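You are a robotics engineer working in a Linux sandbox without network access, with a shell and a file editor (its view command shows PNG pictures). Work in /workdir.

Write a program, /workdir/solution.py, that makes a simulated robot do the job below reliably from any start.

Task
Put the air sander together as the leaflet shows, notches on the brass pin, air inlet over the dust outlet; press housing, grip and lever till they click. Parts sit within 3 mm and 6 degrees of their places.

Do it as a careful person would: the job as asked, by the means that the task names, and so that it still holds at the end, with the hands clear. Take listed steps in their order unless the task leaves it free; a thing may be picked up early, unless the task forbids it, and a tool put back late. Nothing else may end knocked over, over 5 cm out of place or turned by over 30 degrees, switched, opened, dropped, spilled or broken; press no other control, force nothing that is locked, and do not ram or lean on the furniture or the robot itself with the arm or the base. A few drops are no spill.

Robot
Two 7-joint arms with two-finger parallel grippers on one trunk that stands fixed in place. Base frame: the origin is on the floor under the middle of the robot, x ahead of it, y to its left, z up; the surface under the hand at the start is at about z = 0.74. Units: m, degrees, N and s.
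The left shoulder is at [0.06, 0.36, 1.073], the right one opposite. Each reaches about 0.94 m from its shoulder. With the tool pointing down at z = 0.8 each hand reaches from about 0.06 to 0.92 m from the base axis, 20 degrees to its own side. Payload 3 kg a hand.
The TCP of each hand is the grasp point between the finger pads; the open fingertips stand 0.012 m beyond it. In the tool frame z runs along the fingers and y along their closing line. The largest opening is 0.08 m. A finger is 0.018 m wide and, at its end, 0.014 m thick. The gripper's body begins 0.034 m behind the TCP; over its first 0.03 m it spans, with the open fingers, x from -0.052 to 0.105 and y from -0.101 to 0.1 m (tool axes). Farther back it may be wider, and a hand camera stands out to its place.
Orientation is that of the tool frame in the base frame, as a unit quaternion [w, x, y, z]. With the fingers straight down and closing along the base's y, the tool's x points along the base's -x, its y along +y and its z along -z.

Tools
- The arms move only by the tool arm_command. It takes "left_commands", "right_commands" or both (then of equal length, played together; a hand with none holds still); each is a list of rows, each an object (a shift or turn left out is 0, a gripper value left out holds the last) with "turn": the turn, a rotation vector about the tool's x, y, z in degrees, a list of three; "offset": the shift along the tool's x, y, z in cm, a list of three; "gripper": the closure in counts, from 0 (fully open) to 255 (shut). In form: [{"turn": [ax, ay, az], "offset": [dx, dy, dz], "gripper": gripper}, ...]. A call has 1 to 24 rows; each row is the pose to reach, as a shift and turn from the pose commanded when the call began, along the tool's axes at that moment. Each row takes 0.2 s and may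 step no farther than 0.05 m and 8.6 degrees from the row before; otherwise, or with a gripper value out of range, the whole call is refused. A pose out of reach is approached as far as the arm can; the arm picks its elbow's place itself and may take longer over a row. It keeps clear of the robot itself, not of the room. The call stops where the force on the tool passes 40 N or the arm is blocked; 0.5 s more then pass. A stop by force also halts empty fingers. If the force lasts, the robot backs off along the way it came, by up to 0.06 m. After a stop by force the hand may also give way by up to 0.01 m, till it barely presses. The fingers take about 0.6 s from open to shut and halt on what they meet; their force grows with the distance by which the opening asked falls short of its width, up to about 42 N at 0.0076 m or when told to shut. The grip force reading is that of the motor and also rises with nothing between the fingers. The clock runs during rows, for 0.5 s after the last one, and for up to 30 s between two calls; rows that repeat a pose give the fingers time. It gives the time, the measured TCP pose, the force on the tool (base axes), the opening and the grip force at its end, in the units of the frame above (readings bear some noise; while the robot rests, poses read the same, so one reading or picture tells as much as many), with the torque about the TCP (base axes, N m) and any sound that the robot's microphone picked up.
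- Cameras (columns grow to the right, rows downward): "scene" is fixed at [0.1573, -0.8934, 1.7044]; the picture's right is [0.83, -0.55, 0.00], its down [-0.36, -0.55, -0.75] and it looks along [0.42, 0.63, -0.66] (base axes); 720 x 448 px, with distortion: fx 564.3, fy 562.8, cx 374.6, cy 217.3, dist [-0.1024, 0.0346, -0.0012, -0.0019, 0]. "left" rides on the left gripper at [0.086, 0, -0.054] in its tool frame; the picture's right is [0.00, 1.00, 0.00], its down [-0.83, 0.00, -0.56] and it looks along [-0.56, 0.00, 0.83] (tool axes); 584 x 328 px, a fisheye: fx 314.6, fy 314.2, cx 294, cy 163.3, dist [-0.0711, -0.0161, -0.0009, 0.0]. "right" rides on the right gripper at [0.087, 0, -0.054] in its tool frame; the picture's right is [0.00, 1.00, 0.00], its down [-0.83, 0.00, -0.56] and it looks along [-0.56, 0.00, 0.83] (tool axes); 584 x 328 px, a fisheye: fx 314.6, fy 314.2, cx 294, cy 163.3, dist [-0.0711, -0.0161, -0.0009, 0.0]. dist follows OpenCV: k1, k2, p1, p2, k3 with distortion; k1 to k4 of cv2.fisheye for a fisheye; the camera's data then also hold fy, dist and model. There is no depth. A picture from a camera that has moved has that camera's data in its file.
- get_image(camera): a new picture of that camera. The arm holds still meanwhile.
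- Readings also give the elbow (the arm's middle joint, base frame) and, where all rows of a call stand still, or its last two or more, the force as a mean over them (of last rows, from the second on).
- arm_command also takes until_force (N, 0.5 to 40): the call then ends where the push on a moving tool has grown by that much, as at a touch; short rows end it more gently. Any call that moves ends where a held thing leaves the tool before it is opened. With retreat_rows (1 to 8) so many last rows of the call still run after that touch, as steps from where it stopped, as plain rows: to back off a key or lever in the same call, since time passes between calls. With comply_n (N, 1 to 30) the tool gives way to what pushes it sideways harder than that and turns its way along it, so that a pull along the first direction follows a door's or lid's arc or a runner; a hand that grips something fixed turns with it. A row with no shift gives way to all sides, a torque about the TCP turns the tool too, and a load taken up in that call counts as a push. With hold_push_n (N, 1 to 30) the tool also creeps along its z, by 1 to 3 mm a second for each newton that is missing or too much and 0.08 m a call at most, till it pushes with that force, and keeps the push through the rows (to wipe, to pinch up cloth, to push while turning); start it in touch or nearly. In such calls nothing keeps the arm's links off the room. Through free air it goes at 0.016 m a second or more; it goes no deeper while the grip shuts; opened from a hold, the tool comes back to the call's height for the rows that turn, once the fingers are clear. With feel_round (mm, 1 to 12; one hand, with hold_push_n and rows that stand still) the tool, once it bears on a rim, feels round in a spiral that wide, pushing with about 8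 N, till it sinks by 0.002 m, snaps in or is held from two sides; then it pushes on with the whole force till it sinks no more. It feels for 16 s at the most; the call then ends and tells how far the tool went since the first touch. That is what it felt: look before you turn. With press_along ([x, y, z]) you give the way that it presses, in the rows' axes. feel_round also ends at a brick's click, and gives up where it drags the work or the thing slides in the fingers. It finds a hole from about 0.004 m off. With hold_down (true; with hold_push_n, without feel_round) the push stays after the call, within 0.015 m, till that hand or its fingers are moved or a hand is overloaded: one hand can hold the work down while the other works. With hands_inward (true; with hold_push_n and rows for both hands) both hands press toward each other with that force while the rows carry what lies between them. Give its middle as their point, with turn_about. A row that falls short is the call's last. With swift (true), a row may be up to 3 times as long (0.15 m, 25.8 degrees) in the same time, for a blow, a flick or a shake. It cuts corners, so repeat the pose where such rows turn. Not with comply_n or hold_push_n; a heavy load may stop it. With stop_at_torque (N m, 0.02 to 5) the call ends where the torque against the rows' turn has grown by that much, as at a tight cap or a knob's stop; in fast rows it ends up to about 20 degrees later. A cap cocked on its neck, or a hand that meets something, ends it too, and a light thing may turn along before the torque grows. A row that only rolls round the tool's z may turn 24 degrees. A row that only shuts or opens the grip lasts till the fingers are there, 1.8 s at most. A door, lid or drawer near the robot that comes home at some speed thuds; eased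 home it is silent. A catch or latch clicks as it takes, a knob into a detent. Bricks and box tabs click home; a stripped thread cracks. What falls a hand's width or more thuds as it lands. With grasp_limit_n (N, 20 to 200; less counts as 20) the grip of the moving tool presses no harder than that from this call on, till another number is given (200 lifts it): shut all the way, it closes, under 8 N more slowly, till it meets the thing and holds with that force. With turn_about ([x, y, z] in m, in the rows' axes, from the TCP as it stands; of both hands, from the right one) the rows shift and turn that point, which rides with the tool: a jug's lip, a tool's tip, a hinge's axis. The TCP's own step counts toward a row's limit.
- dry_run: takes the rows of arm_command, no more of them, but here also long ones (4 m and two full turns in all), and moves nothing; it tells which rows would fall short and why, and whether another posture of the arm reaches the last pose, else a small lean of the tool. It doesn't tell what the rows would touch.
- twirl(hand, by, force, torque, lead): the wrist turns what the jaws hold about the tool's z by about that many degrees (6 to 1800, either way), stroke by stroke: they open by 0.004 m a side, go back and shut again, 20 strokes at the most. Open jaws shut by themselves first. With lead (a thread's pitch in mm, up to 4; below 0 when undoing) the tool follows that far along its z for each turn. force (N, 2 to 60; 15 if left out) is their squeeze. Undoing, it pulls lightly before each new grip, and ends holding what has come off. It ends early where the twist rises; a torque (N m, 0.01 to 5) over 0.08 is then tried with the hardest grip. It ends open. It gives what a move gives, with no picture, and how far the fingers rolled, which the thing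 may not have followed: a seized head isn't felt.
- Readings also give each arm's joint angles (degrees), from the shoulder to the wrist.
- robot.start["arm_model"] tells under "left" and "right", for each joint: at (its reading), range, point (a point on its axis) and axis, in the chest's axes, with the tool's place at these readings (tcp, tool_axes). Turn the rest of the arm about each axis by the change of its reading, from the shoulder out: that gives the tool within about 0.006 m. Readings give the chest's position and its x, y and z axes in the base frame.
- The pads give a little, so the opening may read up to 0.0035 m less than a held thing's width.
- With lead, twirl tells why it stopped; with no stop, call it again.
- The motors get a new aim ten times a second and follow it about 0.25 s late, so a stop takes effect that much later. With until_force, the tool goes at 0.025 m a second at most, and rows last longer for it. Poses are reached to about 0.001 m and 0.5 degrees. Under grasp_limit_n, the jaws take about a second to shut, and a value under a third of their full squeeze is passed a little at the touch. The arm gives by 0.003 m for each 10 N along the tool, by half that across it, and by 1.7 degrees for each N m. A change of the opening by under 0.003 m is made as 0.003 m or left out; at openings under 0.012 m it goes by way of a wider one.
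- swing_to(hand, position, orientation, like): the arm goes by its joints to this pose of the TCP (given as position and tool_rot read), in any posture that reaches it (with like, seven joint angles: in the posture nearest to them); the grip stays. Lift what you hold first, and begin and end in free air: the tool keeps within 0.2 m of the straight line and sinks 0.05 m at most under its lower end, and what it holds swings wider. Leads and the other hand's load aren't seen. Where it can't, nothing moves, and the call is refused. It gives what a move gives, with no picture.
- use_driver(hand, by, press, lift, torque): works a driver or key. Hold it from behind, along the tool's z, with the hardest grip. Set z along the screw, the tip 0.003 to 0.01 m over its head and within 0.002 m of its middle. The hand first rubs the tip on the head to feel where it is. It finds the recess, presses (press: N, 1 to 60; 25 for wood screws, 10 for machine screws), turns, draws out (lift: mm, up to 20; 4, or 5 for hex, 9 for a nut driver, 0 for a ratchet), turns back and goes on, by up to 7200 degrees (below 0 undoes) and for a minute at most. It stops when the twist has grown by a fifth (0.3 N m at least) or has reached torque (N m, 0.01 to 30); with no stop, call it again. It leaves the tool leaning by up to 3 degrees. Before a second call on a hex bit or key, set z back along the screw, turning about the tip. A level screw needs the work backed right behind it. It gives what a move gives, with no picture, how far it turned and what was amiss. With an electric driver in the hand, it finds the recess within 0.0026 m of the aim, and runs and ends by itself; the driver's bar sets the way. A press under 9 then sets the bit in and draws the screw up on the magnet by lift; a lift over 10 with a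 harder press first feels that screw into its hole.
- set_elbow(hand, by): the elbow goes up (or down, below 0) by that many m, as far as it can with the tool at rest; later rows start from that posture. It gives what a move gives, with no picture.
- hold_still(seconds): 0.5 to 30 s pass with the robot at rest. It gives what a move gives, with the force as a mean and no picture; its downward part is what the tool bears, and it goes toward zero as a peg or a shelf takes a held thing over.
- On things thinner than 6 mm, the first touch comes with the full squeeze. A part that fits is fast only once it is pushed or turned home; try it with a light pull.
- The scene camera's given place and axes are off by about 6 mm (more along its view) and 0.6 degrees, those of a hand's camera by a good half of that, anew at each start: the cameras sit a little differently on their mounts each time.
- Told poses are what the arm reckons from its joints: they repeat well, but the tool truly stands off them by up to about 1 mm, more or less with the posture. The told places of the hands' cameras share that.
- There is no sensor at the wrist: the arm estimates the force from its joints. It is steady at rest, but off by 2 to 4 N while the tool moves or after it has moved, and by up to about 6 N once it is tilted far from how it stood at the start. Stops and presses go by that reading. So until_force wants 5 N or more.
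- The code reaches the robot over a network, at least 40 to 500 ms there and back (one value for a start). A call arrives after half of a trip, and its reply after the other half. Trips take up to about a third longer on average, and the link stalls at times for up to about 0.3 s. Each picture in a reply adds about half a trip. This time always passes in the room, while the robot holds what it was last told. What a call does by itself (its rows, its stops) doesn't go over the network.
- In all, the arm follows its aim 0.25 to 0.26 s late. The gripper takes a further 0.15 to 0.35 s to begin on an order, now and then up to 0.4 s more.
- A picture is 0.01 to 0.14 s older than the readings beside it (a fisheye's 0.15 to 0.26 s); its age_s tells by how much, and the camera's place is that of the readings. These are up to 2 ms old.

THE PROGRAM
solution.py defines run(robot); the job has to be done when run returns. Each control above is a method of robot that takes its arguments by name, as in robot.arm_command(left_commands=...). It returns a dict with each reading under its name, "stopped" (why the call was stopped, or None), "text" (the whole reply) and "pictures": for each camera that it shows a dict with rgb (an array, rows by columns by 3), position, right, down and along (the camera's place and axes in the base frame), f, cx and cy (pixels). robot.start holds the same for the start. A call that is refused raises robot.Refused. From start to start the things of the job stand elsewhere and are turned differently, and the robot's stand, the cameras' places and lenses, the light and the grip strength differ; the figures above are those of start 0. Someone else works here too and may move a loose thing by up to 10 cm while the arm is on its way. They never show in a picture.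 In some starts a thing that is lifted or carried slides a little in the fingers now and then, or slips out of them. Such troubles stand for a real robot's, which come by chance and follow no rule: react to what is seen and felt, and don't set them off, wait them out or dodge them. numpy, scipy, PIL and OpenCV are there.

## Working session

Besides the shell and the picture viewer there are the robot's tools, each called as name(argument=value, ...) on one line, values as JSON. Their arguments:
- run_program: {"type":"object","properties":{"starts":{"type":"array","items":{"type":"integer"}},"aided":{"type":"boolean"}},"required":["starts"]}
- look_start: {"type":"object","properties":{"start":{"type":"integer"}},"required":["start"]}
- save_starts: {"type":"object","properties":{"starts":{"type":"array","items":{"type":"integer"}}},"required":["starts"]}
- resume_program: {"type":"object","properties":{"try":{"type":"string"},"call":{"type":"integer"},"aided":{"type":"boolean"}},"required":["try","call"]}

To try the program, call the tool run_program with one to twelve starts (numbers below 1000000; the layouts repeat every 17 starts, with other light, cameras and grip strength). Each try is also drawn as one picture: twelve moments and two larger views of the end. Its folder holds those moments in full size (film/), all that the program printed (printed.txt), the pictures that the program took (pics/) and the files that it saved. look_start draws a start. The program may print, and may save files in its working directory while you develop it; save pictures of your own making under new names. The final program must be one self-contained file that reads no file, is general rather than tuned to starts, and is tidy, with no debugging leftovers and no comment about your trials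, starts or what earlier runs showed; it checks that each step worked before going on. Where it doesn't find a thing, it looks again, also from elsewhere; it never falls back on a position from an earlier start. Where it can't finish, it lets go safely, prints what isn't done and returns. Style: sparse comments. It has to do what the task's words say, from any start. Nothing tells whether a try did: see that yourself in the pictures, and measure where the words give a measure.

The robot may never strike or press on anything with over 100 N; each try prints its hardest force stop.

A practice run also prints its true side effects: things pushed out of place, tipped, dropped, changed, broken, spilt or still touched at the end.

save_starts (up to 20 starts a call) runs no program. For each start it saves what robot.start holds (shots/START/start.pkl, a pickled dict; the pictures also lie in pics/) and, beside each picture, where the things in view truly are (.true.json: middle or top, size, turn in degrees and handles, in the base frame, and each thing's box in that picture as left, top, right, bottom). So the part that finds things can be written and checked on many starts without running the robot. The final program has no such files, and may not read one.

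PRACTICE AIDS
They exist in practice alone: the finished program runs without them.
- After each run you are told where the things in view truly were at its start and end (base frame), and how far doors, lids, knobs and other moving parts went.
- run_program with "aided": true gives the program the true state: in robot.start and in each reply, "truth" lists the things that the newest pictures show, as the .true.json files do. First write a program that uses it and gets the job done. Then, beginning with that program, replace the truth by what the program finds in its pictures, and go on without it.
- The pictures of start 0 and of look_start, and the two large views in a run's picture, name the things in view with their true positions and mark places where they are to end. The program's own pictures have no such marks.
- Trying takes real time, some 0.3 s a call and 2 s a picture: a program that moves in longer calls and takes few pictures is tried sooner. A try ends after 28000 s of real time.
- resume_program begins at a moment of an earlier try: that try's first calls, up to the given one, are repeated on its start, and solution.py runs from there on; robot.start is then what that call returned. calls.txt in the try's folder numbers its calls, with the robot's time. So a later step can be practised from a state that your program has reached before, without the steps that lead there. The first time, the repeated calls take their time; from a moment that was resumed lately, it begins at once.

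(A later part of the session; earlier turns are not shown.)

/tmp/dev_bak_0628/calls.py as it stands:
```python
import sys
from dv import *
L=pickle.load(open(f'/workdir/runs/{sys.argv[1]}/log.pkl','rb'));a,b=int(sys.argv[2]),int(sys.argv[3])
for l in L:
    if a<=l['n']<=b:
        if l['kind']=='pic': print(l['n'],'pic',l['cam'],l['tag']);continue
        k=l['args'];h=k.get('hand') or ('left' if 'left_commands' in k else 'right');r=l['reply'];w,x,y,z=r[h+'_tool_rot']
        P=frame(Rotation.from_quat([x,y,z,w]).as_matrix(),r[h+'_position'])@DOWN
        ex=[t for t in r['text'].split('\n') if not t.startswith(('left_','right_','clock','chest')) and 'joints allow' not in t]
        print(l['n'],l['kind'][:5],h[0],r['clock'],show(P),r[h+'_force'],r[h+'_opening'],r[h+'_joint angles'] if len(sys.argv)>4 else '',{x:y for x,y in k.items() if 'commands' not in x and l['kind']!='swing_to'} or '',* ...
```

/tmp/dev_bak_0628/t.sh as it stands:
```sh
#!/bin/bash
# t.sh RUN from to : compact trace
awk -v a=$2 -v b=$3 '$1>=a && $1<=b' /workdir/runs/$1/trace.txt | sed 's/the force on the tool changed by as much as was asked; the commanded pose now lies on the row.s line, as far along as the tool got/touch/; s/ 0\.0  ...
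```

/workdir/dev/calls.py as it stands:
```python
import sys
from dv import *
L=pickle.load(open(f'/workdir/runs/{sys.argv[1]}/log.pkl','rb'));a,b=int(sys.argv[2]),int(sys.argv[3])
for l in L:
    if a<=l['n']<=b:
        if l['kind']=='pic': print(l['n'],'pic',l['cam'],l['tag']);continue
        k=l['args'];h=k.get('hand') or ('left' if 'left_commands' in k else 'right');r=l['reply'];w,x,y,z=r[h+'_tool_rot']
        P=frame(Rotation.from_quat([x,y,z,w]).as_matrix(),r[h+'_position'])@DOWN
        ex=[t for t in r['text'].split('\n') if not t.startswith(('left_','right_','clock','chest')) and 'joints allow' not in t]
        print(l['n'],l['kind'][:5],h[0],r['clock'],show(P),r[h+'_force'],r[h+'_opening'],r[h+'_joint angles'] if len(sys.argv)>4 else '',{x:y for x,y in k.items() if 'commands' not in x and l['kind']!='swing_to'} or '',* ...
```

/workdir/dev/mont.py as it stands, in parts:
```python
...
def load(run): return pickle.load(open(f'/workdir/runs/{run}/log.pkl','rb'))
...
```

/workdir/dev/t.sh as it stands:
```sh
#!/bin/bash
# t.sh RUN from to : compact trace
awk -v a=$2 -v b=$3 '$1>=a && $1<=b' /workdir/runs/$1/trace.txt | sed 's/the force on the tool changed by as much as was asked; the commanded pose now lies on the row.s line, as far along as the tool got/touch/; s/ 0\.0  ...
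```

View /workdir/dev/a.png

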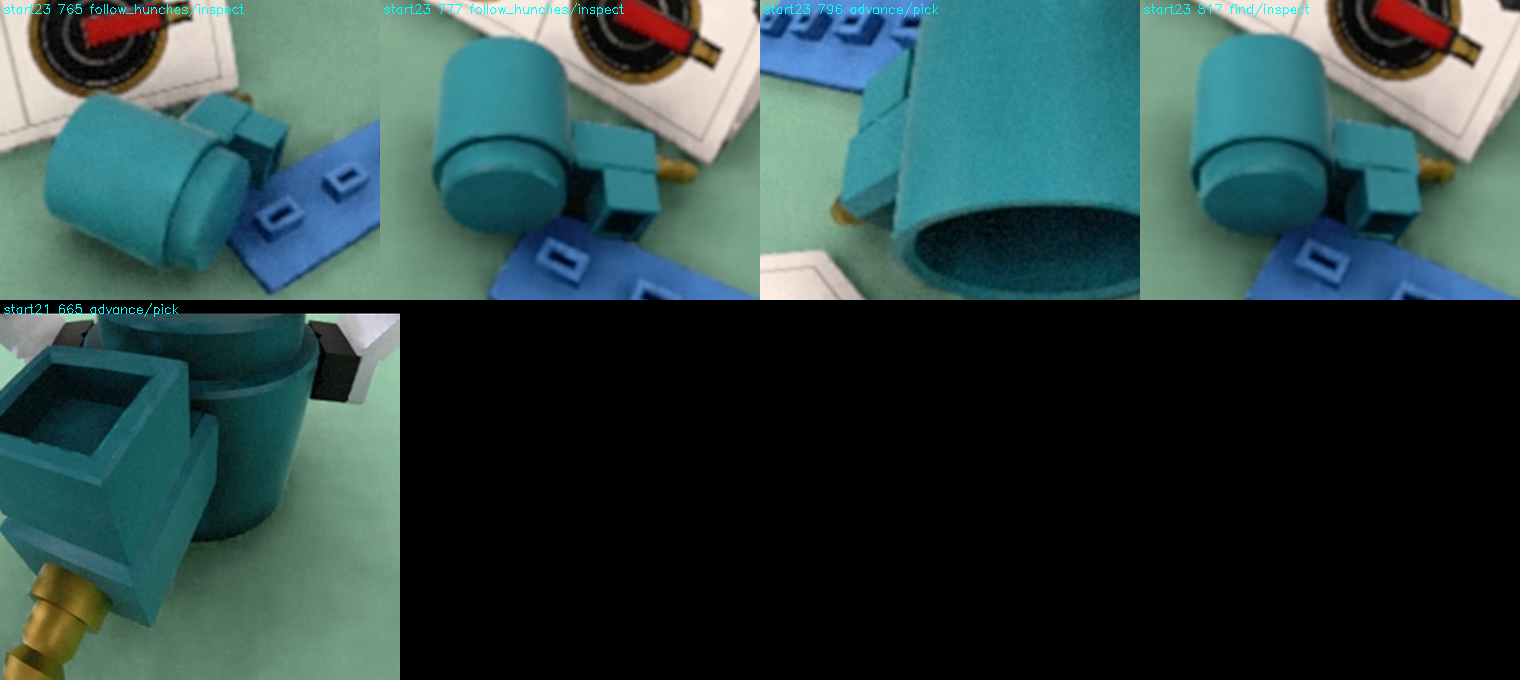

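```bash
cd /workdir/dev; for s in 20 27 21; do n=$(grep "X advance Trouble('the [a-z]* does not go on" ../runs/023_start$s/trace.txt | awk '{print $1}'); m=$(awk -v n=$n '$1<n && /> pick/{m=$1} END{print m}' ../runs/023_start$s/trace.txt); echo == $s; ./t.sh 023_start$s $((m-1)) $n 140 | grep -v "X \|notch" | head -24; done; grep -h "locate housing" ../runs/02[03]*/trace.txt | awk '{print $NF}' | tr '\n' ' '
```

```text
== 20
 695 settle housing -> ([440.05 -125.52 740.00 | -136.6] 0.87)
 695 > pick housing[440.05 -125.52 740.00 | -136.6] right Grip([0.00 0.00 48.00 | 180.0] w57/80 c0.0 0)
 699 settle housing -> ([440.24 -124.04 740.00 | -135.8] 0.72)
 703 = lower 2.50 7 [ 0 0 1000] -> 0.11
 705 fit housing_edges view705 d [-0.36 -0.39 0.00 | 0.4] 0.72
 706 > insert right housing 0
 711 fit <lambda> view711 d [-0.03 -0.05 -0.20 | -0.0 0.3 -0.1] 0.95
 711 fit base_edges view711 d [-0.58 -0.15 0.00 | 0.0] 1.00
 711 = aim_point -> [497.83 106.83 780.00 | -49.1]
 718 = lower 1.50 13 -> 31.10
 721 fit <lambda> view721 d [-0.03 -0.02 0.05 | -0.0 -0.5 -0.1] 0.92
 721 fit base_edges view721 d [-0.14 0.10 0.00 | 0.0] 1.00
 721 = aim_point -> [497.81 107.00 780.00 | -49.1]
 727 = lower 1.50 13 -> 31.15
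 730 fit <lambda> view730 d [-0.01 -0.02 0.04 | -0.0 -0.1 -0.0] 0.96
 730 fit base_edges view730 d [-0.47 -0.17 0.00 | 0.0] 1.00
 730 = aim_point -> [497.38 107.25 780.00 | -49.1]
 734 = lower 1.50 13 -> 31.39
 737 fit <lambda> view737 d [0.01 0.00 -0.03 | -0.0 -0.5 -0.0] 0.96
 737 fit base_edges view737 d [0.26 -0.00 0.00 | 0.1] 1.00
 737 = aim_point -> [497.54 107.05 780.00 | -49.0]
 742 = lower 1.50 13 -> 31.67
 745 fit <lambda> view745 d [-0.03 -0.01 -0.02 | -0.0 0.1 -0.0] 0.93
 745 fit base_edges view745 d [0.29 0.26 0.00 | 0.0] 1.00
== 27
 232 settle cylinder -> ([646.54 239.44 740.00 | -114.3] 0.92)
 232 > pick cylinder[646.54 239.44 740.00 | -114.3] left Grip([0.00 0.00 24.00 | 10.0] w47/68 c0.4 0)
 236 settle cylinder -> ([646.57 239.57 740.00 | -114.1] 0.96)
 239 = lower 2.50 7 [ 0 0 1000] -> -0.26
 241 fit cylinder_edges view241 d [0.29 0.31 0.00 | -0.4] 0.87
 242 > insert left cylinder 0
 248 fit <lambda> view248 d [-1.38 -0.01 -1.62 | -0.1 0.5 0.0] 0.05
 248 fit base_edges view248 d [0.61 -0.36 0.00 | 0.0] 1.00
 248 = aim_point -> [484.33 78.16 790.00 | -162.3]
 251 = lower 1.50 13 -> 9.80
 252 > put_aside left
== 21
 948 > relocate lever[701.52 -342.67 742.20 | 44.8 -14.0 0.0] (view944 view948)
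 948 locate lever -> ([700.74 -341.71 743.07 | 45.8 -14.0 0.0] 0.97)
 948 = relocate -> True
 948 settle lever -> ([701.41 -340.58 741.72 | 45.8 -14.0 -0.0] 0.92)
 948 > pick lever[701.41 -340.58 741.72 | 45.8 -14.0 -0.0] right Grip([-4.00 0.00 24.50 | 0.0] w20/42 c2.2 0)
 952 settle lever -> ([702.00 -340.68 741.72 | 45.9 -14.0 0.0] 0.93)
 958 = lower 2.50 7 [-168 -174 970] -> -0.00
 960 fit lever_edges view960 d [1.48 -0.36 0.00 | 0.1] 0.64
 961 > insert right lever 0
 968 fit <lambda> view968 d [-0.75 0.02 -1.03 | 0.0 -1.4 -0.0] 0.69
 968 fit base_edges view968 d [-0.21 -0.94 0.00 | 0.0] 0.86
 968 fit housing_edges view968 d [0.12 0.15 0.00 | 0.1] 0.66
 968 = aim_point -> [387.02 71.35 840.50 | 167.2]
 974 = lower 1.00 13 -> 7.29
 979 fit <lambda> view979 d [-0.33 0.03 -1.22 | 0.0 -2.3 -0.0] 0.70
 979 fit base_edges view979 d [0.27 0.25 0.00 | -0.1] 0.77
 979 fit housing_edges view979 d [-0.01 0.04 0.00 | -0.0] 0.65
 979 = aim_point -> [386.72 71.17 840.50 | 167.2]
 984 = lower 1.00 13 -> 6.01
 985 > put_aside right
view619) 0.70) view623) 0.70) view520) 0.89) view528) 0.82) view564) 0.73) view572) 0.68) view583) 0.79) view619) 0.73) view627) 0.64) view638) 0.79) view673) 0.71) view681) 0.65) view692) 0.78) view728) 0.71) view736) 0.67) view747) 0.78) view783) 0.74) view791) 0.66) view802) 0.76) view838) 0.77) view846) 0.70) view857) 0.80) view893) 0.75) view901) 0.72) view942) 0.75) view950) 0.65) view961) 0.76) view997) 0.74) view791) 0.83) view645) 0.83) view671) 0.88) view699) 0.84) view727) 0.84) view755) 0.87) view782) 0.89) view809) 0.82) view836) 0.84) view863) 0.87) view891) 0.87) view919) 0.84) view946) 0.86) view973) 0.87) view1001) 0.86) view1041) 0.85) view1068) 0.88) view1149) 0.87) view1157) 0.88) view499) 0.93) view507) 0.93) view607) 0.89) view615) 0.90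) view645) 0.91) view653) 0.90) view592) 0.65) view610) 0.91) view618) 0.89) view777) 0.72) view791) 0.72) view817) 0.71) view851) 0.73) view884) 0.72) view582) 0.87) view590) 0.87) view739) 0.69) view743) 0.72) view751) 0.69) view755) 0.69) view774) 0.70) view778) 0.85) view786) 0.70) view790) 0.83) 
```

```bash
cd /workdir/dev; python3 - <<'E'
import pickle,numpy as np
L=pickle.load(open('/workdir/runs/023_start20/log.pkl','rb'))
for l in L:
    if l['kind']=='pic' and 690<l['n']<850 and l.get('truth'):
        print(l['n'],l['tag'][-10:],[(t['name'][-7:],t['centre'],t['yaw'],t['tilt']) for t in l['truth'] if 'housing' in t['name'] or 'base' in t['name']],np.round(l['state'][l['cam']+'_position'],4))
E
python3 calls.py 023_start20 716 728 | cut -c1-110; ./t.sh 023_start20 745 850 140 | grep "pick\|lower\|put_aside\|aim_point ->\|fit h"; python3 pics.py 1.2 4 023_start20:699,705,711,721
```

```text
695 nd/inspect [('er base', [0.506, 0.097, 0.788], -49.0, 0), ('housing', [0.42, -0.145, 0.774], -135.0, 0)] [ 0.3764 -0.1605  0.9207]
699 vance/pick [('er base', [0.506, 0.097, 0.788], -49.0, 0), ('housing', [0.42, -0.145, 0.774], -135.0, 0)] [ 0.4403 -0.1254  0.8439]
705 vance/pick [('er base', [0.506, 0.097, 0.788], -49.0, 0), ('housing', [0.42, -0.145, 0.774], -135.0, 0)] [ 0.4402 -0.1241  0.7889]
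711 /aim_point [('er base', [0.506, 0.097, 0.788], -49.0, 0), ('housing', [0.518, 0.084, 0.905], -49.0, 0)] [0.4994 0.1064 0.9197]
721 /aim_point [('er base', [0.506, 0.097, 0.788], -49.0, 0), ('housing', [0.517, 0.085, 0.905], -49.0, 1)] [0.4979 0.1064 0.9198]
730 /aim_point [('er base', [0.506, 0.097, 0.788], -49.0, 0), ('housing', [0.517, 0.085, 0.905], -49.0, 1)] [0.4978 0.107  0.9197]
737 /aim_point [('er base', [0.506, 0.097, 0.788], -49.0, 0), ('housing', [0.516, 0.085, 0.905], -49.0, 1)] [0.4969 0.1063 0.9205]
745 /aim_point [('er base', [0.506, 0.097, 0.788], -49.0, 0), ('housing', [0.517, 0.085, 0.905], -49.0, 0)] [0.4976 0.1067 0.9196]
753 /aim_point [('er base', [0.506, 0.097, 0.788], -49.0, 0), ('housing', [0.517, 0.085, 0.906], -49.0, 1)] [0.4982 0.1067 0.9204]
770 ce/examine [('er base', [0.506, 0.098, 0.788], -49.0, 0), ('housing', [0.441, -0.153, 0.774], -90.0, 0)] [0.4491 0.0802 0.9356]
774 ce/examine [('er base', [0.506, 0.098, 0.788], -49.0, 0), ('housing', [0.441, -0.153, 0.774], -90.0, 0)] [0.4986 0.0517 0.9357]
778 ce/examine [('er base', [0.506, 0.098, 0.788], -49.0, 0), ('housing', [0.441, -0.153, 0.774], -90.0, 0)] [0.5467 0.0805 0.936 ]
783 nd/inspect [('er base', [0.506, 0.098, 0.788], -49.0, 0), ('housing', [0.441, -0.153, 0.774], -90.0, 0)] [ 0.377  -0.1601  0.9206]
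787 vance/pick [('er base', [0.506, 0.098, 0.788], -49.0, 0), ('housing', [0.441, -0.153, 0.774], -90.0, 0)] [ 0.4408 -0.1246  0.8437]
792 vance/pick [('er base', [0.506, 0.098, 0.788], -49.0, 0), ('housing', [0.441, -0.153, 0.774], -90.0, 0)] [ 0.4406 -0.1233  0.789 ]
798 /aim_point [('er base', [0.506, 0.098, 0.788], -49.0, 0), ('housing', [0.517, 0.086, 0.905], -49.0, 0)] [0.4976 0.1083 0.9198]
805 /aim_point [('er base', [0.506, 0.098, 0.788], -49.0, 0), ('housing', [0.518, 0.085, 0.904], -49.0, 1)] [0.4985 0.1072 0.92  ]
812 /aim_point [('er base', [0.506, 0.098, 0.788], -49.0, 0), ('housing', [0.516, 0.085, 0.905], -49.0, 0)] [0.4971 0.1073 0.92  ]
819 /aim_point [('er base', [0.506, 0.098, 0.788], -49.0, 0), ('housing', [0.517, 0.085, 0.905], -49.0, 2)] [0.498  0.1073 0.9207]
827 ce/examine [('er base', [0.506, 0.098, 0.788], -49.0, 0), ('housing', [0.517, 0.085, 0.815], -49.0, 0)] [0.4971 0.1089 0.8876]
841 nd/inspect [('er base', [0.506, 0.098, 0.788], -49.0, 0), ('housing', [0.517, 0.085, 0.814], -49.0, 0)] [0.6953 0.2108 0.8732]
845 vance/pick [('er base', [0.506, 0.098, 0.788], -49.0, 0), ('housing', [0.517, 0.085, 0.814], -49.0, 0)] [0.74   0.2114 0.8096]
716 arm_c r 1173.0 [497.70 106.50 876.80 | 130.5 0.1 -0.0] [0.1, 0.2, -2.9] 0.0573  
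717 arm_c r 1174.8 [498.50 106.70 877.40 | 130.5 0.1 -0.0] [-0.1, -0.2, -1.7] 0.0573  
718 arm_c r 1178.6 [498.80 107.30 863.20 | 130.5 0.1 -0.2] [0.1, -1.4, -1.0] 0.0573  {'until_force': 13} stopp
719 arm_c r 1180.4 [497.80 106.50 881.30 | 130.5 0.1 -0.0] [0.2, 0.2, -2.5] 0.0573  
720 arm_c r 1181.6 [497.90 106.40 919.80 | 131.0 -0.3 0.1] [-0.1, 0.1, -3.5] 0.0573  
721 pic right insert/aim_point
722 arm_c r 1183.3 [497.70 106.10 884.00 | 131.0 0.3 0.6] [-0.3, -0.3, -2.6] 0.0573  
723 arm_c r 1185.1 [497.70 105.90 876.50 | 131.0 0.3 0.6] [-0.5, 0.0, -1.8] 0.0573  
724 arm_c r 1186.9 [498.50 107.10 877.50 | 131.0 0.3 0.6] [0.3, 0.6, -2.8] 0.0573  
725 arm_c r 1188.7 [498.60 107.10 876.90 | 131.0 0.3 0.6] [0.3, -0.2, -2.4] 0.0573  
726 arm_c r 1190.5 [498.50 106.80 877.40 | 131.0 0.3 0.6] [0.7, 0.1, -2.0] 0.0573  
727 arm_c r 1194.2 [498.40 107.20 863.20 | 131.0 0.3 -0.1] [1.3, -0.7, -0.8] 0.0573  {'until_force': 13} stopp
728 arm_c r 1196.0 [498.10 107.40 880.50 | 131.0 0.6 0.4] [0.6, 0.2, -2.4] 0.0573  
 745 = aim_point -> [497.92 107.00 780.00 | -49.0]
 750 = lower 1.50 13 -> 31.05
 753 = aim_point -> [498.12 108.11 780.00 | -49.0]
 757 = lower 1.50 13 -> 30.88
 758 > put_aside right
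 763 = lower 1.00 6 -> 5.05
 783 > pick housing[440.55 -124.81 740.00 | -90.8] right Grip([0.00 0.00 48.00 | 180.0] w57/80 c0.0 0)
 790 = lower 2.50 7 [ 0 0 1000] -> 0.31
 792 fit housing_edges view792 d [-0.25 -0.35 0.00 | 0.0 0.0 -0.0] 0.66
 798 = aim_point -> [497.59 106.95 780.00 | -49.2]
 802 = lower 1.50 13 -> 30.91
 805 = aim_point -> [497.94 107.43 780.00 | -49.2]
 809 = lower 1.50 13 -> 31.12
 812 = aim_point -> [497.76 107.11 780.00 | -49.2]
 816 = lower 1.50 13 -> 30.29
 819 = aim_point -> [498.02 107.23 780.00 | -49.2]
 824 = lower 1.50 13 -> -0.32
 829 = lower 1.50 6 -> 5.31
 830 = lower 1.00 18 -> 15.21
 841 > pick grip[739.77 211.75 740.00 | 0.0] left Grip([0.00 0.00 15.00 | -60.0] w54/80 c0.0 45)
 849 = lower 2.50 7 [ 0 0 1000] -> -0.58
```

View /workdir/dev/a.png

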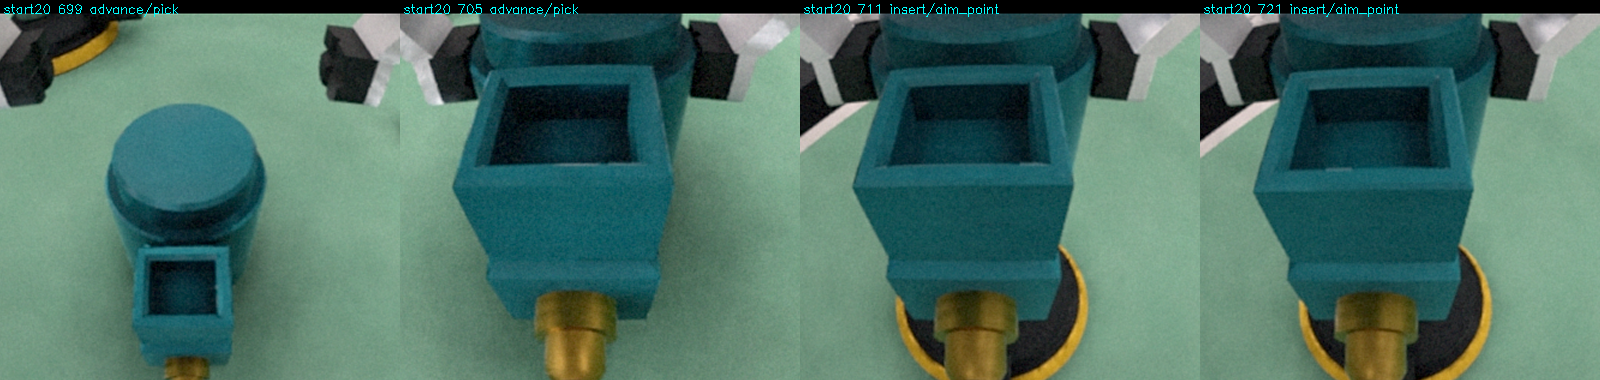

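```bash
cd /workdir/dev; wc -l m*.py; cat build.sh; cat m7_job.py
```

```text
   148 m1_geom.py
   295 m2_view.py
   173 m3_parts.py
   341 m4_find.py
   191 m5_arm.py
   237 m6_plan.py
   830 m7_job.py
    11 m8_run.py
    13 mont.py
    14 moves.py
  2253 total
#!/bin/bash
cd /workdir/dev
cat m1_geom.py m2_view.py m3_parts.py m4_find.py m5_arm.py m6_plan.py m7_job.py m8_run.py > /workdir/solution.py
[ "$1" = final ] || cat tail_dev.py >> /workdir/solution.py
python3 -m py_compile /workdir/solution.py && wc -l /workdir/solution.py; rm -rf /workdir/__pycache__


# ---------------------------------------------------------------- the bench and the hands on it

class Thing:
    """A loose part.

    One that is in doubt has to be seen from two sides; one whose pose is rough is moved to open mat before it is fitted.
    """

    def __init__(self, kind, pose, in_doubt=False, staged=False):
        self.kind = kind
        self.pose = pose
        self.in_doubt = in_doubt
        self.staged = staged
        self.rough = self.askew
        self.put_off = 0

    @property
    def middle(self):
        return self.pose @ middle_of(self.kind)

    @property
    def askew(self):
        return askew(self.kind, self.pose)


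class Load:
    """A part in the fingers."""

    def __init__(self, kind, held, grip):
        self.kind = kind
        self.held = self.first_held = held
        self.grip = grip
        self.width = grip.width
        self.steady = True
        self.marks = moved(held, vane_tip_edges(carry(inverse(held), place_of(MOUNT)))) if kind == 'vane' else None

    def learn(self, view):
        """Notes how the part looks in the fingers while it still rests where it was taken."""
        pose, share = fit(EDGES[self.kind], view.hand @ self.held, [view], (1.5, 1.5, 0, 0, 0, 2), (4, 3, 2))
        if share > 0.6:
            self.held = self.first_held = inverse(view.hand) @ pose
        self.marks = learn_edges(view, partial(held_edges, self.kind), self.held)

    def follow(self, view):
        """Measures how the part has slid in the fingers since then."""
        sigma = {'vane': (1.5, 0.5, 0, 0, 0, 0), 'lever': (2, 0.2, 2, 0, 3, 0)}.get(self.kind, (2, 0.2, 2, 0.3, 2, 3))
        slide, share = fit(lambda eye: self.marks, self.held @ inverse(self.first_held), [view], sigma,
                           (11, 6, 4, 3, 2, 2), held=True)
        self.steady = share > 0.45 and np.linalg.norm(place_of(slide)) < 4 * MM and lean(slide) < 3.5
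        if share > (0.8 if self.kind == 'vane' else 0.4):
            self.held = slide @ self.first_held
            if self.kind == 'vane' and abs(slide[0, 3]) > 1.8 * MM:
                raise Trouble('the vane has slid in the fingers')

    def solids(self, hand):
        return solids_of(self.kind, hand @ self.held)


class Bench:
    """Knows where everything is, and moves the hands about to look."""

    def __init__(self, robot):
        self.arms = [Arm(robot, side) for side in HANDS]
        self.loose = []
        self.base = None
        self.stack = []
        self.stand = None
        self.furniture = np.zeros((0, 3))
        self.screens = []
        self.spots = np.zeros((0, 2))
        self.surveys = 0
        self.duds = []
        self.last_seen = None

    def stack_solids(self):
        return [solid for kind, seat in self.stack for solid in solids_of(kind, self.base @ seat)]

    def sander_solids(self):
        return [] if self.base is None else solids_of('base', self.base) + self.stack_solids()

    def loose_solids(self, without=()):
        return [solid for thing in self.loose if thing not in without for solid in solids_of(thing.kind, thing.pose)]

    def posts(self, level):
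        """The shaft and the pin above a height in mm."""
        return [carry(self.base, np.maximum(post, (-1, -1, level * MM))) for post in (SHAFT, PIN)]

    def obstacles(self, without=()):
        things = [(thing.kind, thing.pose) for thing in self.loose if thing not in without]
        things += [('stand', self.stand), ('base', self.base), *((kind, self.base @ seat) for kind, seat in self.stack)]
        return np.vstack([self.furniture, *(carry(pose, SKINS[kind]) for kind, pose in things if pose is not None)])

    def lookalikes(self, kind, without=()):
        """Solids that cover whatever might be taken for a part of this kind."""
        solids = self.screens + self.loose_solids(without)
        if kind == 'vane':
            return solids + [carry(self.base @ seat, block((-6, 6), (-1.5, 1.5), (22, 25)))
                             for other, seat in self.stack if other == kind]
        sander = self.sander_solids()
        return solids + {'plate': sander[2:], 'rotor': sander[2:], 'cylinder': sander, 'grip': sander[:2]}.get(kind, [])

    def missing(self, kind):
        return COUNTS[kind] - sum(thing.kind == kind for thing in self.loose) - sum(entry[0] == kind for entry in self.stack)

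    def on_sander(self, pose):
        return self.base is not None and apart(pose, self.base) < 60 * MM

    def on_stand(self, thing):
        return self.stand is not None and np.all(np.abs((inverse(self.stand) @ thing.middle)[:2, 3]) < (101 * MM, 23.5 * MM))

    def pockets(self):
        return [] if self.stand is None else [self.stand @ pocket for pocket in POCKETS]

    def pocket_of(self, thing):
        upright = thing.kind == 'vane' and not thing.askew
        return next((pocket for pocket in self.pockets() if upright and apart(pocket, thing.pose) < 5 * MM), None)

    def park(self, arm):
        if not arm.parked:
            self.cross(arm, RESTS[arm.side])

    def cross(self, arm, target):
        """Lifts the hand to cruising height and takes it over to the target, round the leaflet."""
        if arm.aim[2, 3] < CRUISE - MM:
            with suppress(FellShort):
                if arm.aim[2, 3] < TABLE + 0.08:
                    arm.move(arm.aim @ shift(z=40 * MM), 15)
            with suppress(FellShort):
                arm.move(raised(arm.aim, (CRUISE - arm.aim[2, 3]) / MM))
        target = raised(target, max(0.0, CRUISE - target[2, 3]) / MM)
        if min(clearance(pose, 80, self.furniture) for pose in arm.line(target, 30)) < 20:
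            nearest = min(arm.aim[0, 3], target[0, 3], 0.72) - 0.1
            for end in (arm.aim, target):
                arm.swing(shift(nearest - end[0, 3]) @ end)
        arm.swing(target)

    def travel(self, arm, target, opening=None):
        for other in self.arms:
            if other is not arm:
                self.park(other)
        try:
            if apart(arm.aim, target) > 12 * MM or angle_between(arm.aim, target) > 12:
                self.cross(arm, target)
            arm.move(target, 10 if target[2, 3] < min(CRUISE, arm.aim[2, 3]) else 25, opening)
        except Dropped:
            raise
        except Trouble:
            arm.snags.append(target)
            raise

    def views_of(self, place, height, arms=None, tried=None, distance=0):
        """Takes pictures of a place from about this height, each from another side; yields (arm, view)."""
        tried = [] if tried is None else tried

        def ease(option):
            arm, yaw, back, pose = option
            if any(angle_between(pose, old) < 50 for old in tried):
                return math.inf
            opposite = bool(tried) and angle_between(pose, tried[-1]) > 125
            return arm.strain(pose) + abs(back - distance) / 25 + abs(wrap(yaw)) / 90 + 2 * arm.parked + opposite

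        def sight(option):
            return crowding(clearance(option[3], 80, points) - 10) + 4 * self.screened(place, option[3])

        ahead = 0.68 * (height + 54) - 86
        options = [(arm, yaw, back, shift(*place) @ turn(yaw) @ shift(-(ahead + back) * MM, 0, height * MM))
                   for arm in arms or self.arms for yaw in range(0, 360, 30) for back in (0, 50, 100)]
        while True:
            points = self.obstacles()
            option, _ = cheapest(options, ease, sight)
            if option is None:
                return
            arm, _, _, pose = option
            tried.append(pose)
            try:
                self.travel(arm, pose, None if arm.load else 80)
            except FellShort:
                continue
            yield arm, arm.look()

    def screened(self, place, hand):
        """Whether the sander stands between the hand's camera and a place beside it."""
        if self.base is None or apart(shift(*place), self.base) < 30 * MM:
            return False
        x, y, z = carry(inverse(self.base), np.linspace(place, place_of(hand @ MOUNT), 30)).T / MM
        return bool(np.any((np.hypot(x, y) < 45) & (z > 25) & (z < 110)))

    def survey(self):
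        """Looks over the whole bench and notes where everything is; each time from slightly other places."""
        views, again = [], self.surveys
        self.surveys += 1
        for arm, spots in zip(self.arms[::-1], (((0.62, -0.28), (0.38, -0.25)),
                                                ((0.38, 0.28), (0.38, 0.0), (0.62, 0.0), (0.62, 0.3)))):
            for x, y in spots:
                self.travel(arm, shift(x - 0.04 * math.sin(again), y + 0.06 * math.sin(2 * again), TABLE + 0.3), 80)
                views.append(arm.look())
        self.update(*views)
        self.map_bench(views)
        return views

    def map_bench(self, views):
        self.furniture, self.screens, self.spots = furniture(views, self.sander_solids() + self.loose_solids())

    def letdowns(self, pose):
        """How often a part was looked for in vain at this place."""
        return sum(apart(pose, dud) < 15 * MM for dud in self.duds)

    def move_stand(self, pose):
        for thing in filter(self.on_stand, self.loose):
            thing.pose = pose @ inverse(self.stand) @ thing.pose
        self.stand = pose

    def update_stand(self, view):
        """Brings the stand's pose up to date with a view, and notes the vanes that it shows in the pockets."""
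        pose, trust = find_stand(view, self.stand, self.sander_solids())
        if pose is None:
            return
        if self.stand is None or trust > 0.6 or apart(pose, self.stand) > 15 * MM:
            self.move_stand(pose)
        for pocket in POCKETS:
            vane = Thing('vane', self.stand @ pocket)
            known = any(apart(thing.middle, vane.pose) < 8 * MM for thing in self.loose)
            if not known and self.missing('vane') > 0 and pocket_fill(view, pose @ pocket) > 0.7 and self.letdowns(vane.pose) < 2:
                self.loose.append(vane)

    def update(self, *views):
        """Brings the places of the base, the stand and the loose parts up to date with these views."""
        found = merge([sighting for view in views for sighting in detect(view)])
        for _, pose, trust in [sighting for sighting in found if sighting[0] == 'base'][:1]:
            if self.base is None or (apart(pose, self.base) > 8 * MM and trust > 0.3):
                self.base = pose
        for kind, pose, trust in found:
            if kind == 'base' or trust < 0.27 or self.on_sander(pose) or self.letdowns(pose) > 1:
                continue
            seen = Thing(kind, pose, in_doubt=bool(self.stack) and kind in TWO_FACED)
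            known = sorted((thing for thing in self.loose if thing.kind == kind), key=lambda thing: apart(thing.pose, pose))
            if known and apart(known[0].middle, seen.middle) < (25 if known[0].askew else 8) * MM:
                continue
            gone = [thing for thing in known if apart(thing.pose, pose) < 0.15 and any(self.vacated(view, thing) for view in views)]
            if self.missing(kind) > 0 and not gone:
                self.loose.append(seen)
            elif gone or (COUNTS[kind] == 1 and known and trust > 0.6 and len(views) == 1):
                thing = (gone or known)[0]
                thing.pose, thing.in_doubt, thing.rough = pose, thing.in_doubt or thing.rough, False
        for view in sorted(views, key=lambda view: -find_stand(view)[1]) if len(views) > 1 else views:
            self.update_stand(view)

    def vacated(self, view, thing):
        hidden = self.sander_solids() + self.loose_solids([other for other in self.loose if other.kind == thing.kind])
        pixels = view.project(carry(thing.pose, ring(1, HEIGHTS[thing.kind])))
        return (not thing.askew and in_mask(view.unhidden(hidden, view.clear), pixels).all()
                and settle(thing.kind, thing.pose, view)[1] < 0.45)

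    def confirm(self, thing, view):
        """Refines the pose of a part that rests in the usual way, a vane in its pocket; tells whether it does."""
        pocket = self.pocket_of(thing)
        if thing.askew or (thing.kind == 'vane' and pocket is None):
            return False
        pose, share = settle(thing.kind, thing.pose if pocket is None else pocket, view, 6 if pocket is None else 4, True)
        if share < 0.7 or (pocket is not None and not pocket_fill(view, pocket) > 0.6):
            return False
        thing.pose = pose
        if thing.kind in ('plate', 'cylinder'):
            notched, plainness = find_notch(view, pose, HEIGHTS[thing.kind])
            return plainness > 0.15 and angle_between(notched, pose) < 6
        return True

    def relocate(self, thing, views):
        """Finds from two views how a part lies; tells whether it is there."""
        kind = thing.kind
        others = [other for other in self.loose if other is not thing]
        for pocket in self.pockets() if kind == 'vane' else ():
            if (apart(pocket, thing.middle) < 30 * MM and all(apart(pocket, other.middle) > 8 * MM for other in others)
                    and all(pocket_fill(view, pocket) > 0.8 and settle(kind, pocket, view)[1] > 0.7 for view in views)):
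                thing.pose = pocket
                return True
        pose, share = locate(kind, place_of(thing.middle), views, self.lookalikes(kind, (thing,)))
        if share < 0.7:
            return False
        if kind in REVERSIBLE and pose[2, 2] < 0:
            pose = pose @ turned_over(kind)
        gap = (lowest(kind, pose) - TABLE) / MM - 6 * self.on_stand(Thing(kind, pose))
        if gap > 70 and not self.on_sander(pose):
            return False
        thing.pose = raised(pose, -gap if abs(gap) < 4 else 0)
        return True

    def inspect(self, thing):
        """Looks closely at a part till its pose is certain; tells whether it is there."""
        kind, middle, views = thing.kind, thing.middle, []
        if self.on_sander(middle):
            looks = self.views_of(place_of(middle), 100, distance=100 * (COLOURS[kind] not in ('red', 'teal')))
        else:
            looks = self.views_of(np.array([*middle[:2, 3], TABLE]), 115 + HEIGHTS[kind])
        certain = located = False
        for _, view in itertools.islice(looks, 3):
            views.append(view)
            self.update(view)
            if apart(thing.middle, middle) > 45 * MM:
                return self.inspect(thing)
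            certain = not thing.in_doubt and self.confirm(thing, view)
< truncated lines 321-560 >
...ef pick(self, thing, arm, grip):
        arm.load = Load(thing.kind, self.grasp(thing, arm, grip), grip)
        if thing in self.loose:
            self.loose.remove(thing)
        if thing.kind != 'vane' and not thing.rough:
            arm.load.learn(arm.look())
        arm.move(raised(arm.aim, 60) if self.on_sander(thing.pose) else arm.aim @ shift(z=40 * MM), 6)

    def let_go(self, arm, play=12):
        load, arm.load = arm.load, None
        arm.set_opening(load.width + play)
        arm.move(arm.aim @ shift(z=55 * MM), 10)

    def put_aside(self, arm):
        """Sets what the hand holds down on open mat, where it is easy to take again."""
        kind, held, points = arm.load.kind, arm.load.held, self.obstacles()
        step = next(step for step in STEPS[len(self.stack):] if step.kind == kind)
        rest = setting_down(kind, held, arm.load.width + 24)
        radius = np.linalg.norm(carry(rest, SKINS[kind])[:, :2], axis=1).max()
        tall = points[points[:, 2] > TABLE + 40 * MM]

        def site(spot):
            room = (np.linalg.norm(points[:, :2] - spot, axis=1).min() - radius) / MM
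            far = np.linalg.norm(tall[:, :2] - spot, axis=1).min() / MM
            outlying = (max(0, np.linalg.norm(spot - SHOULDERS[arm.side][:2]) - 0.65) + max(0, 0.42 - spot[0])
                        + max(0, abs(spot[1]) - 0.45))
            return (max(0, 200 - far) / 15 + max(0, 80 - room) / 15 + np.linalg.norm(spot - arm.aim[:2, 3]) / 0.1 + 30 * outlying
                    if room > 30 else math.inf)

        def lying(hand):
            pose = hand @ held
            if slant(kind, pose) < 15 and kind != 'vane':
                pose = on_table(kind, pose[:2, 3], heading(pose @ turned_over(kind) if pose[2, 2] < 0 else pose))
            return Thing(kind, pose, in_doubt=kind in TWO_FACED, staged=True)

        options = [(cost, shift(*spot) @ turn(yaw) @ rest @ inverse(held))
                   for spot, cost in itertools.islice(by_cost(self.spots, site), 60) for yaw in range(0, 360, 45)]
        ranked = by_cost(options, lambda option: option[0],
                         lambda option: max(arm.strain(option[1]), arm.strain(option[1] @ shift(z=55 * MM))),
                         lambda option: crowding(min(clearance(option[1], 80, points), arm.wrist_gap(option[1], points)) - 10))
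        hands = [hand for (_, hand), _ in itertools.islice(ranked, 10)]
        if not hands:
            raise Trouble(f'there is no room to put the {kind} down')
        hand = next((hand for hand in hands if self.way_to_take(lying(hand), step)), hands[0])
        self.travel(arm, raised(hand, 15))
        arm.lower(raised(hand, -5), 1.0, 6)
        self.loose.append(lying(hand))
        self.let_go(arm, 24)

    def hand_over(self, giver, step):
        """Passes a part in mid-air to the other hand, which takes it the right way up; gives that hand and its grip."""
        taker, load = next(arm for arm in self.arms if arm is not giver), giver.load

        def meeting(grip):
            hands = {giver: inverse(load.held), taker: grip.pick}
            return cheapest(meeting_poses(*(hands[arm] for arm in self.arms)),
                            lambda pose: sum((lean(pose @ hand) / 60) ** 4 for hand in hands.values()),
                            lambda pose: sum(arm.strain(pose @ hand) for arm, hand in hands.items()),
                            lambda pose: sum(arm.strain(pose @ hand @ shift(z=0.11)) for arm, hand in hands.items()))

        def onward(grip):
            return taker.strain(self.base @ step.seat @ turn(grip.twirl) @ inverse(grip.held)) if load.kind == 'vane' else 0

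        grip, _ = way_to_pass(load.kind, load.grip, onward, lambda grip: meeting(grip)[1] / 4)
        if grip is None:
            raise Trouble(f'the {load.kind} cannot be passed on')
        self.travel(giver, meeting(grip)[0] @ inverse(load.held))
        hand = giver.pose @ load.held @ grip.pick
        self.cross(taker, hand @ shift(z=110 * MM))
        leaving = taker
        try:
            taker.move(hand @ shift(z=100 * MM), 15, grip.opening)
            taker.snags.append(hand)
            taker.move(hand @ shift(z=40 * MM), 15)
            taker.home_in(hand @ shift(z=30 * MM), (0.4, 0.4))
            if taker.lower(hand, 1.5, 7, hand[:3, 2]) > 2:
                raise Trouble(f'the hands met in passing the {load.kind}')
            held = frame(grip.held[:3, :3], place_of(inverse(taker.pose) @ hand @ grip.held))
            held[1, 3] = grip.held[1, 3]
            self.close_on(taker, load.kind, grip)
            taker.snags.pop()
            taker.load, giver.load, leaving = Load(load.kind, held, grip), None, giver
            giver.set_opening(load.width + 10)
        finally:
            leaving.move(leaving.aim @ shift(z=110 * MM), 10)
        return taker, grip

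    def aim_point(self, arm, step, twirl):
        """Where the held part has to go, from a view taken just above the sander."""
        load = arm.load
        # A lever that points at the camera hides what is below it.
        asides = (70, -70, 70, -70) if step.kind == 'lever' and load.held[0, 0] > 0 else (0, 0, 50, -50)
        for aside in asides:
            above = raised(self.base @ step.seat @ turn(twirl) @ inverse(load.held), step.entry + 45) @ shift(0, aside * MM)
            if not reaches(arm.side, above) or clearance(above, 80, self.furniture) < 2:
                continue
            self.travel(arm, above)
            view = arm.look()
            load.follow(view)
            hidden = load.solids(view.hand)
            if not self.locate_base(view, hidden):
                self.find_base(arm)
            elif step.kind not in CARRIERS or self.refit(CARRIERS[step.kind], view, hidden):
                return self.seat_of(step) @ turn(twirl)
        raise Trouble(f'the seat of the {step.name} is out of sight or out of reach')

    def index_of(self, kind):
        return next(index for index, step in enumerate(STEPS) if step.kind == kind)

    def seat_of(self, step):
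        if step.kind not in CARRIERS:
            return self.base @ step.seat
        index = self.index_of(CARRIERS[step.kind])
        return self.base @ self.stack[index][1] @ inverse(STEPS[index].seat) @ step.seat

    def refit(self, kind, view, hidden=()):
        """Measures a fitted part anew; tells whether it could be seen."""
        index = self.index_of(kind)
        hidden = [*hidden, *(self.posts(75) if kind == 'rotor' else ())]
        pose, share = fit(EDGES[kind], self.base @ self.stack[index][1], [view], (1, 1, 0, 0, 0, 3), (4, 3, 2), hidden)
        if share > 0.5:
            self.stack[index] = (kind, inverse(self.base) @ pose)
        return share > 0.5

    def align_rotor(self, arm):
        """Turns the rotor back to its place by the held vane, which is engaged in it."""
        index = self.index_of('rotor')
        yaw = heading(self.stack[index][1])
        if abs(yaw) > 3:
            arm.glide(self.base @ turn(-yaw) @ inverse(self.base) @ arm.aim, 1, until_force=10)
            self.stack[index] = ('rotor', STEPS[index].seat)

    def insert(self, arm, step, twirl):
        """Lowers the held part onto its seat; where it catches, aims anew a little to the side."""
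        if step.kind == 'vane':
            tolerance, force, offsets = (0.5, 0.12), 7, [(0, 0), (0.3, 0), (0.9, 0.35), (-0.6, -0.35)]
        else:
            tolerance, force, offsets = (0.25, 0.25), 13, [(0, 0), (0, 0), (0.7, 0), (-0.7, 0), (0, 0.7), (0, -0.7)]
        for x, y in offsets:
            hand = self.aim_point(arm, step, twirl) @ turn(-twirl) @ shift(x * MM, y * MM) @ turn(twirl) @ inverse(arm.load.held)
            if apart(arm.aim, hand) > 20 * MM:
                arm.move(raised(hand, step.entry + 45), 20)
            arm.move(raised(hand, step.entry + 9), 10)
            arm.home_in(raised(hand, step.entry + 2), tolerance)
            left = arm.lower(raised(hand, step.release), 1.0 if step.entry < 30 else 1.5, force) + step.release
            if left < (step.release + 3 if step.kind == 'vane' else max(step.proud, step.release + 2.5)):
                if step.kind == 'vane':
                    self.align_rotor(arm)
                return self.let_go(arm)
            arm.move(raised(arm.aim, step.entry + 6 - left), 4)
            if not arm.load.steady:
                break
        raise Trouble(f'the {step.name} does not go on')

    def on_axis(self, step, view):
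        """The pose in which a view shows this step's part on its seat or above it, or None."""
        if step.kind == 'vane':
            self.refit('rotor', view)
            return self.seat_of(step) if in_slot(view, self.seat_of(step), self.posts(75)) else None
        shape, seat = partial(fitted_edges, step.kind, not self.stack), self.seat_of(step)
        yaws = {'rotor': range(-36, 36, 6), 'housing': range(-20, 21, 5)}.get(step.kind, (0,))
        shifts = np.mgrid[-1:2, -1:2, 0:step.entry + 3].reshape(3, -1).T * MM
        hidden = [] if step.kind in PRESSED else self.posts(min(PIN_TOP, step.seat[2, 3] / MM + HEIGHTS[step.kind]))
        scores = np.array([contrast(view, shape, seat @ turn(yaw), shifts, hidden) for yaw in yaws])
        which, where = np.unravel_index((scores - 0.05 * (shifts[:, 2] > 2 * MM)).argmax(), scores.shape)
        tilt = 0.5 if shifts[where, 2] < 3 * MM else 4
        pose, share = fit(shape, shift(*shifts[where]) @ seat @ turn(yaws[which]), [view], (0.6, 0.6, 3, tilt, tilt, 3),
                          (6, 4, 3, 2), hidden)
        return pose if share > 0.62 and pose[2, 3] > seat[2, 3] - 2.5 * MM else None

    def examine(self, step):
        """The pose of this step's part if it is on the sander, from up to three views."""
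        near = [arm for arm in self.arms if apart(arm.aim, self.seat_of(step)) < 30 * MM and lean(arm.aim) < 10
                and 60 * MM < arm.aim[2, 3] - self.seat_of(step)[2, 3] < 0.14]
        others = self.views_of(place_of(self.seat_of(step)), 90 + HEIGHTS[step.kind], tried=[arm.aim for arm in near])
        for arm, view in itertools.islice(itertools.chain(((arm, arm.look()) for arm in near), others), 3):
            if not self.locate_base(view):
                self.find_base(arm)
            elif (pose := self.on_axis(step, view)) is not None:
                return pose
        return None

    def is_on(self, step, pose):
        off = inverse(self.seat_of(step)) @ pose
        turned = abs(heading(off)) > 3 and step.kind in ('rotor', 'housing')
        return off[2, 3] < (step.proud + (step.kind in PRESSED)) * MM and not turned

    def press(self, step):
        """Presses a part home with the fingertips; on the bearing they straddle the shaft."""
        top = shift(*carry(self.seat_of(step), UP * (HEIGHTS[step.kind] + 12) * MM))
        options = [(arm, top @ turn(yaw)) for arm in self.arms for yaw in (heading(arm.aim), *range(0, 360, 45))]
        arm, top = min(options, key=lambda option: option[0].strain(option[1]) + 2 * option[0].parked
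                       + angle_between(option[0].aim, option[1]) / 45 + crowding(clearance(option[1], 12, self.furniture)))
        self.travel(arm, raised(top, 25), 13 if step.kind == 'bearing' else 0)

        def clicked():
            return any(each.clicked for each in self.arms)

        left = arm.lower(raised(top, -4), 1.5, 6) - 4
        for force in (30,) if step.kind == 'bearing' else (18, 28, 36):
            if left < step.proud + 2 and not (clicked() and left < 1.5):
                left = arm.lower(raised(top, -15), 1.0, force) - 15
        arm.move(raised(top, 45), 10)
        self.jams += left > 2.2 and step.kind != 'bearing'
        if left > 2.2 or not (clicked() or step.kind == 'bearing'):
            raise Trouble(f'the {step.name} has not gone home')

    def advance(self, step):
        """Does the next thing that this step needs; tells whether its part is now fitted."""
        pose = self.examine(step) if self.brought else None
        self.brought = pose is not None
        if self.brought and self.jams > 1:
            self.jams = 0
            self.make_way(Thing(step.kind, pose), step)
            return False
        if self.brought and self.is_on(step, pose):
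            if step.kind in PRESSED:
                self.press(step)
            self.stack.append((step.kind, step.seat))
            return True
        thing = Thing(step.kind, pose) if self.brought else self.find(step.kind)
        way = self.way_to_take(thing, step)
        if step.kind == 'vane' and (way is None or way[1].cost > 15) and self.on_stand(thing) and self.draw_stand(step):
            return False
        if way is None:
            self.make_way(thing, step)
            return False
        arm, grip = way
        self.pick(thing, arm, grip)
        if thing.rough:
            if not rights_itself(step.kind, grip):
                arm, grip = self.hand_over(arm, step)
            if step.kind != 'vane':
                self.put_aside(arm)
                return False
        self.brought, self.last_seen = True, place_of(self.base)
        self.insert(arm, step, grip.twirl)
        return False

    def prepare(self):
        views = self.survey()
        if self.base is None:
            raise Trouble('the base cannot be found')
        for arm in self.arms:
            if not arm.mounting.any():
                self.calibrate(arm)
        self.last_seen = place_of(self.base)
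        self.map_bench(views)
        return True

    def empty_hands(self):
        for arm in self.arms:
            if arm.load:
                self.put_aside(arm)

    def persist(self, action, tries):
        """Repeats an action, from whatever state the last try left, until it tells that it is done."""
        self.brought, self.jams, self.duds, searched = False, 0, [], False
        for _ in range(tries):
            try:
                self.empty_hands()
                if action():
                    return
            except Missing:
                if searched:
                    raise
                self.brought, self.last_seen, self.duds, searched = True, place_of(self.base), [], True
            except Dropped as trouble:
                print(trouble)
                self.brought, self.last_seen = apart(shift(*trouble.place), self.base) < 0.12, trouble.place
            except Trouble as trouble:
                print(trouble)
        raise Trouble('it has not worked after many tries')

    def work(self):
        self.persist(self.prepare, 4)
        for step in STEPS:
            self.persist(partial(self.advance, step), 20)

    def withdraw(self):
        """Sets down whatever is held and takes the hands clear."""
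        for action in (self.empty_hands, *(partial(self.park, arm) for arm in self.arms)):
            for _ in range(2):
                try:
                    action()
                    break
                except Trouble as trouble:
                    print(trouble)
```

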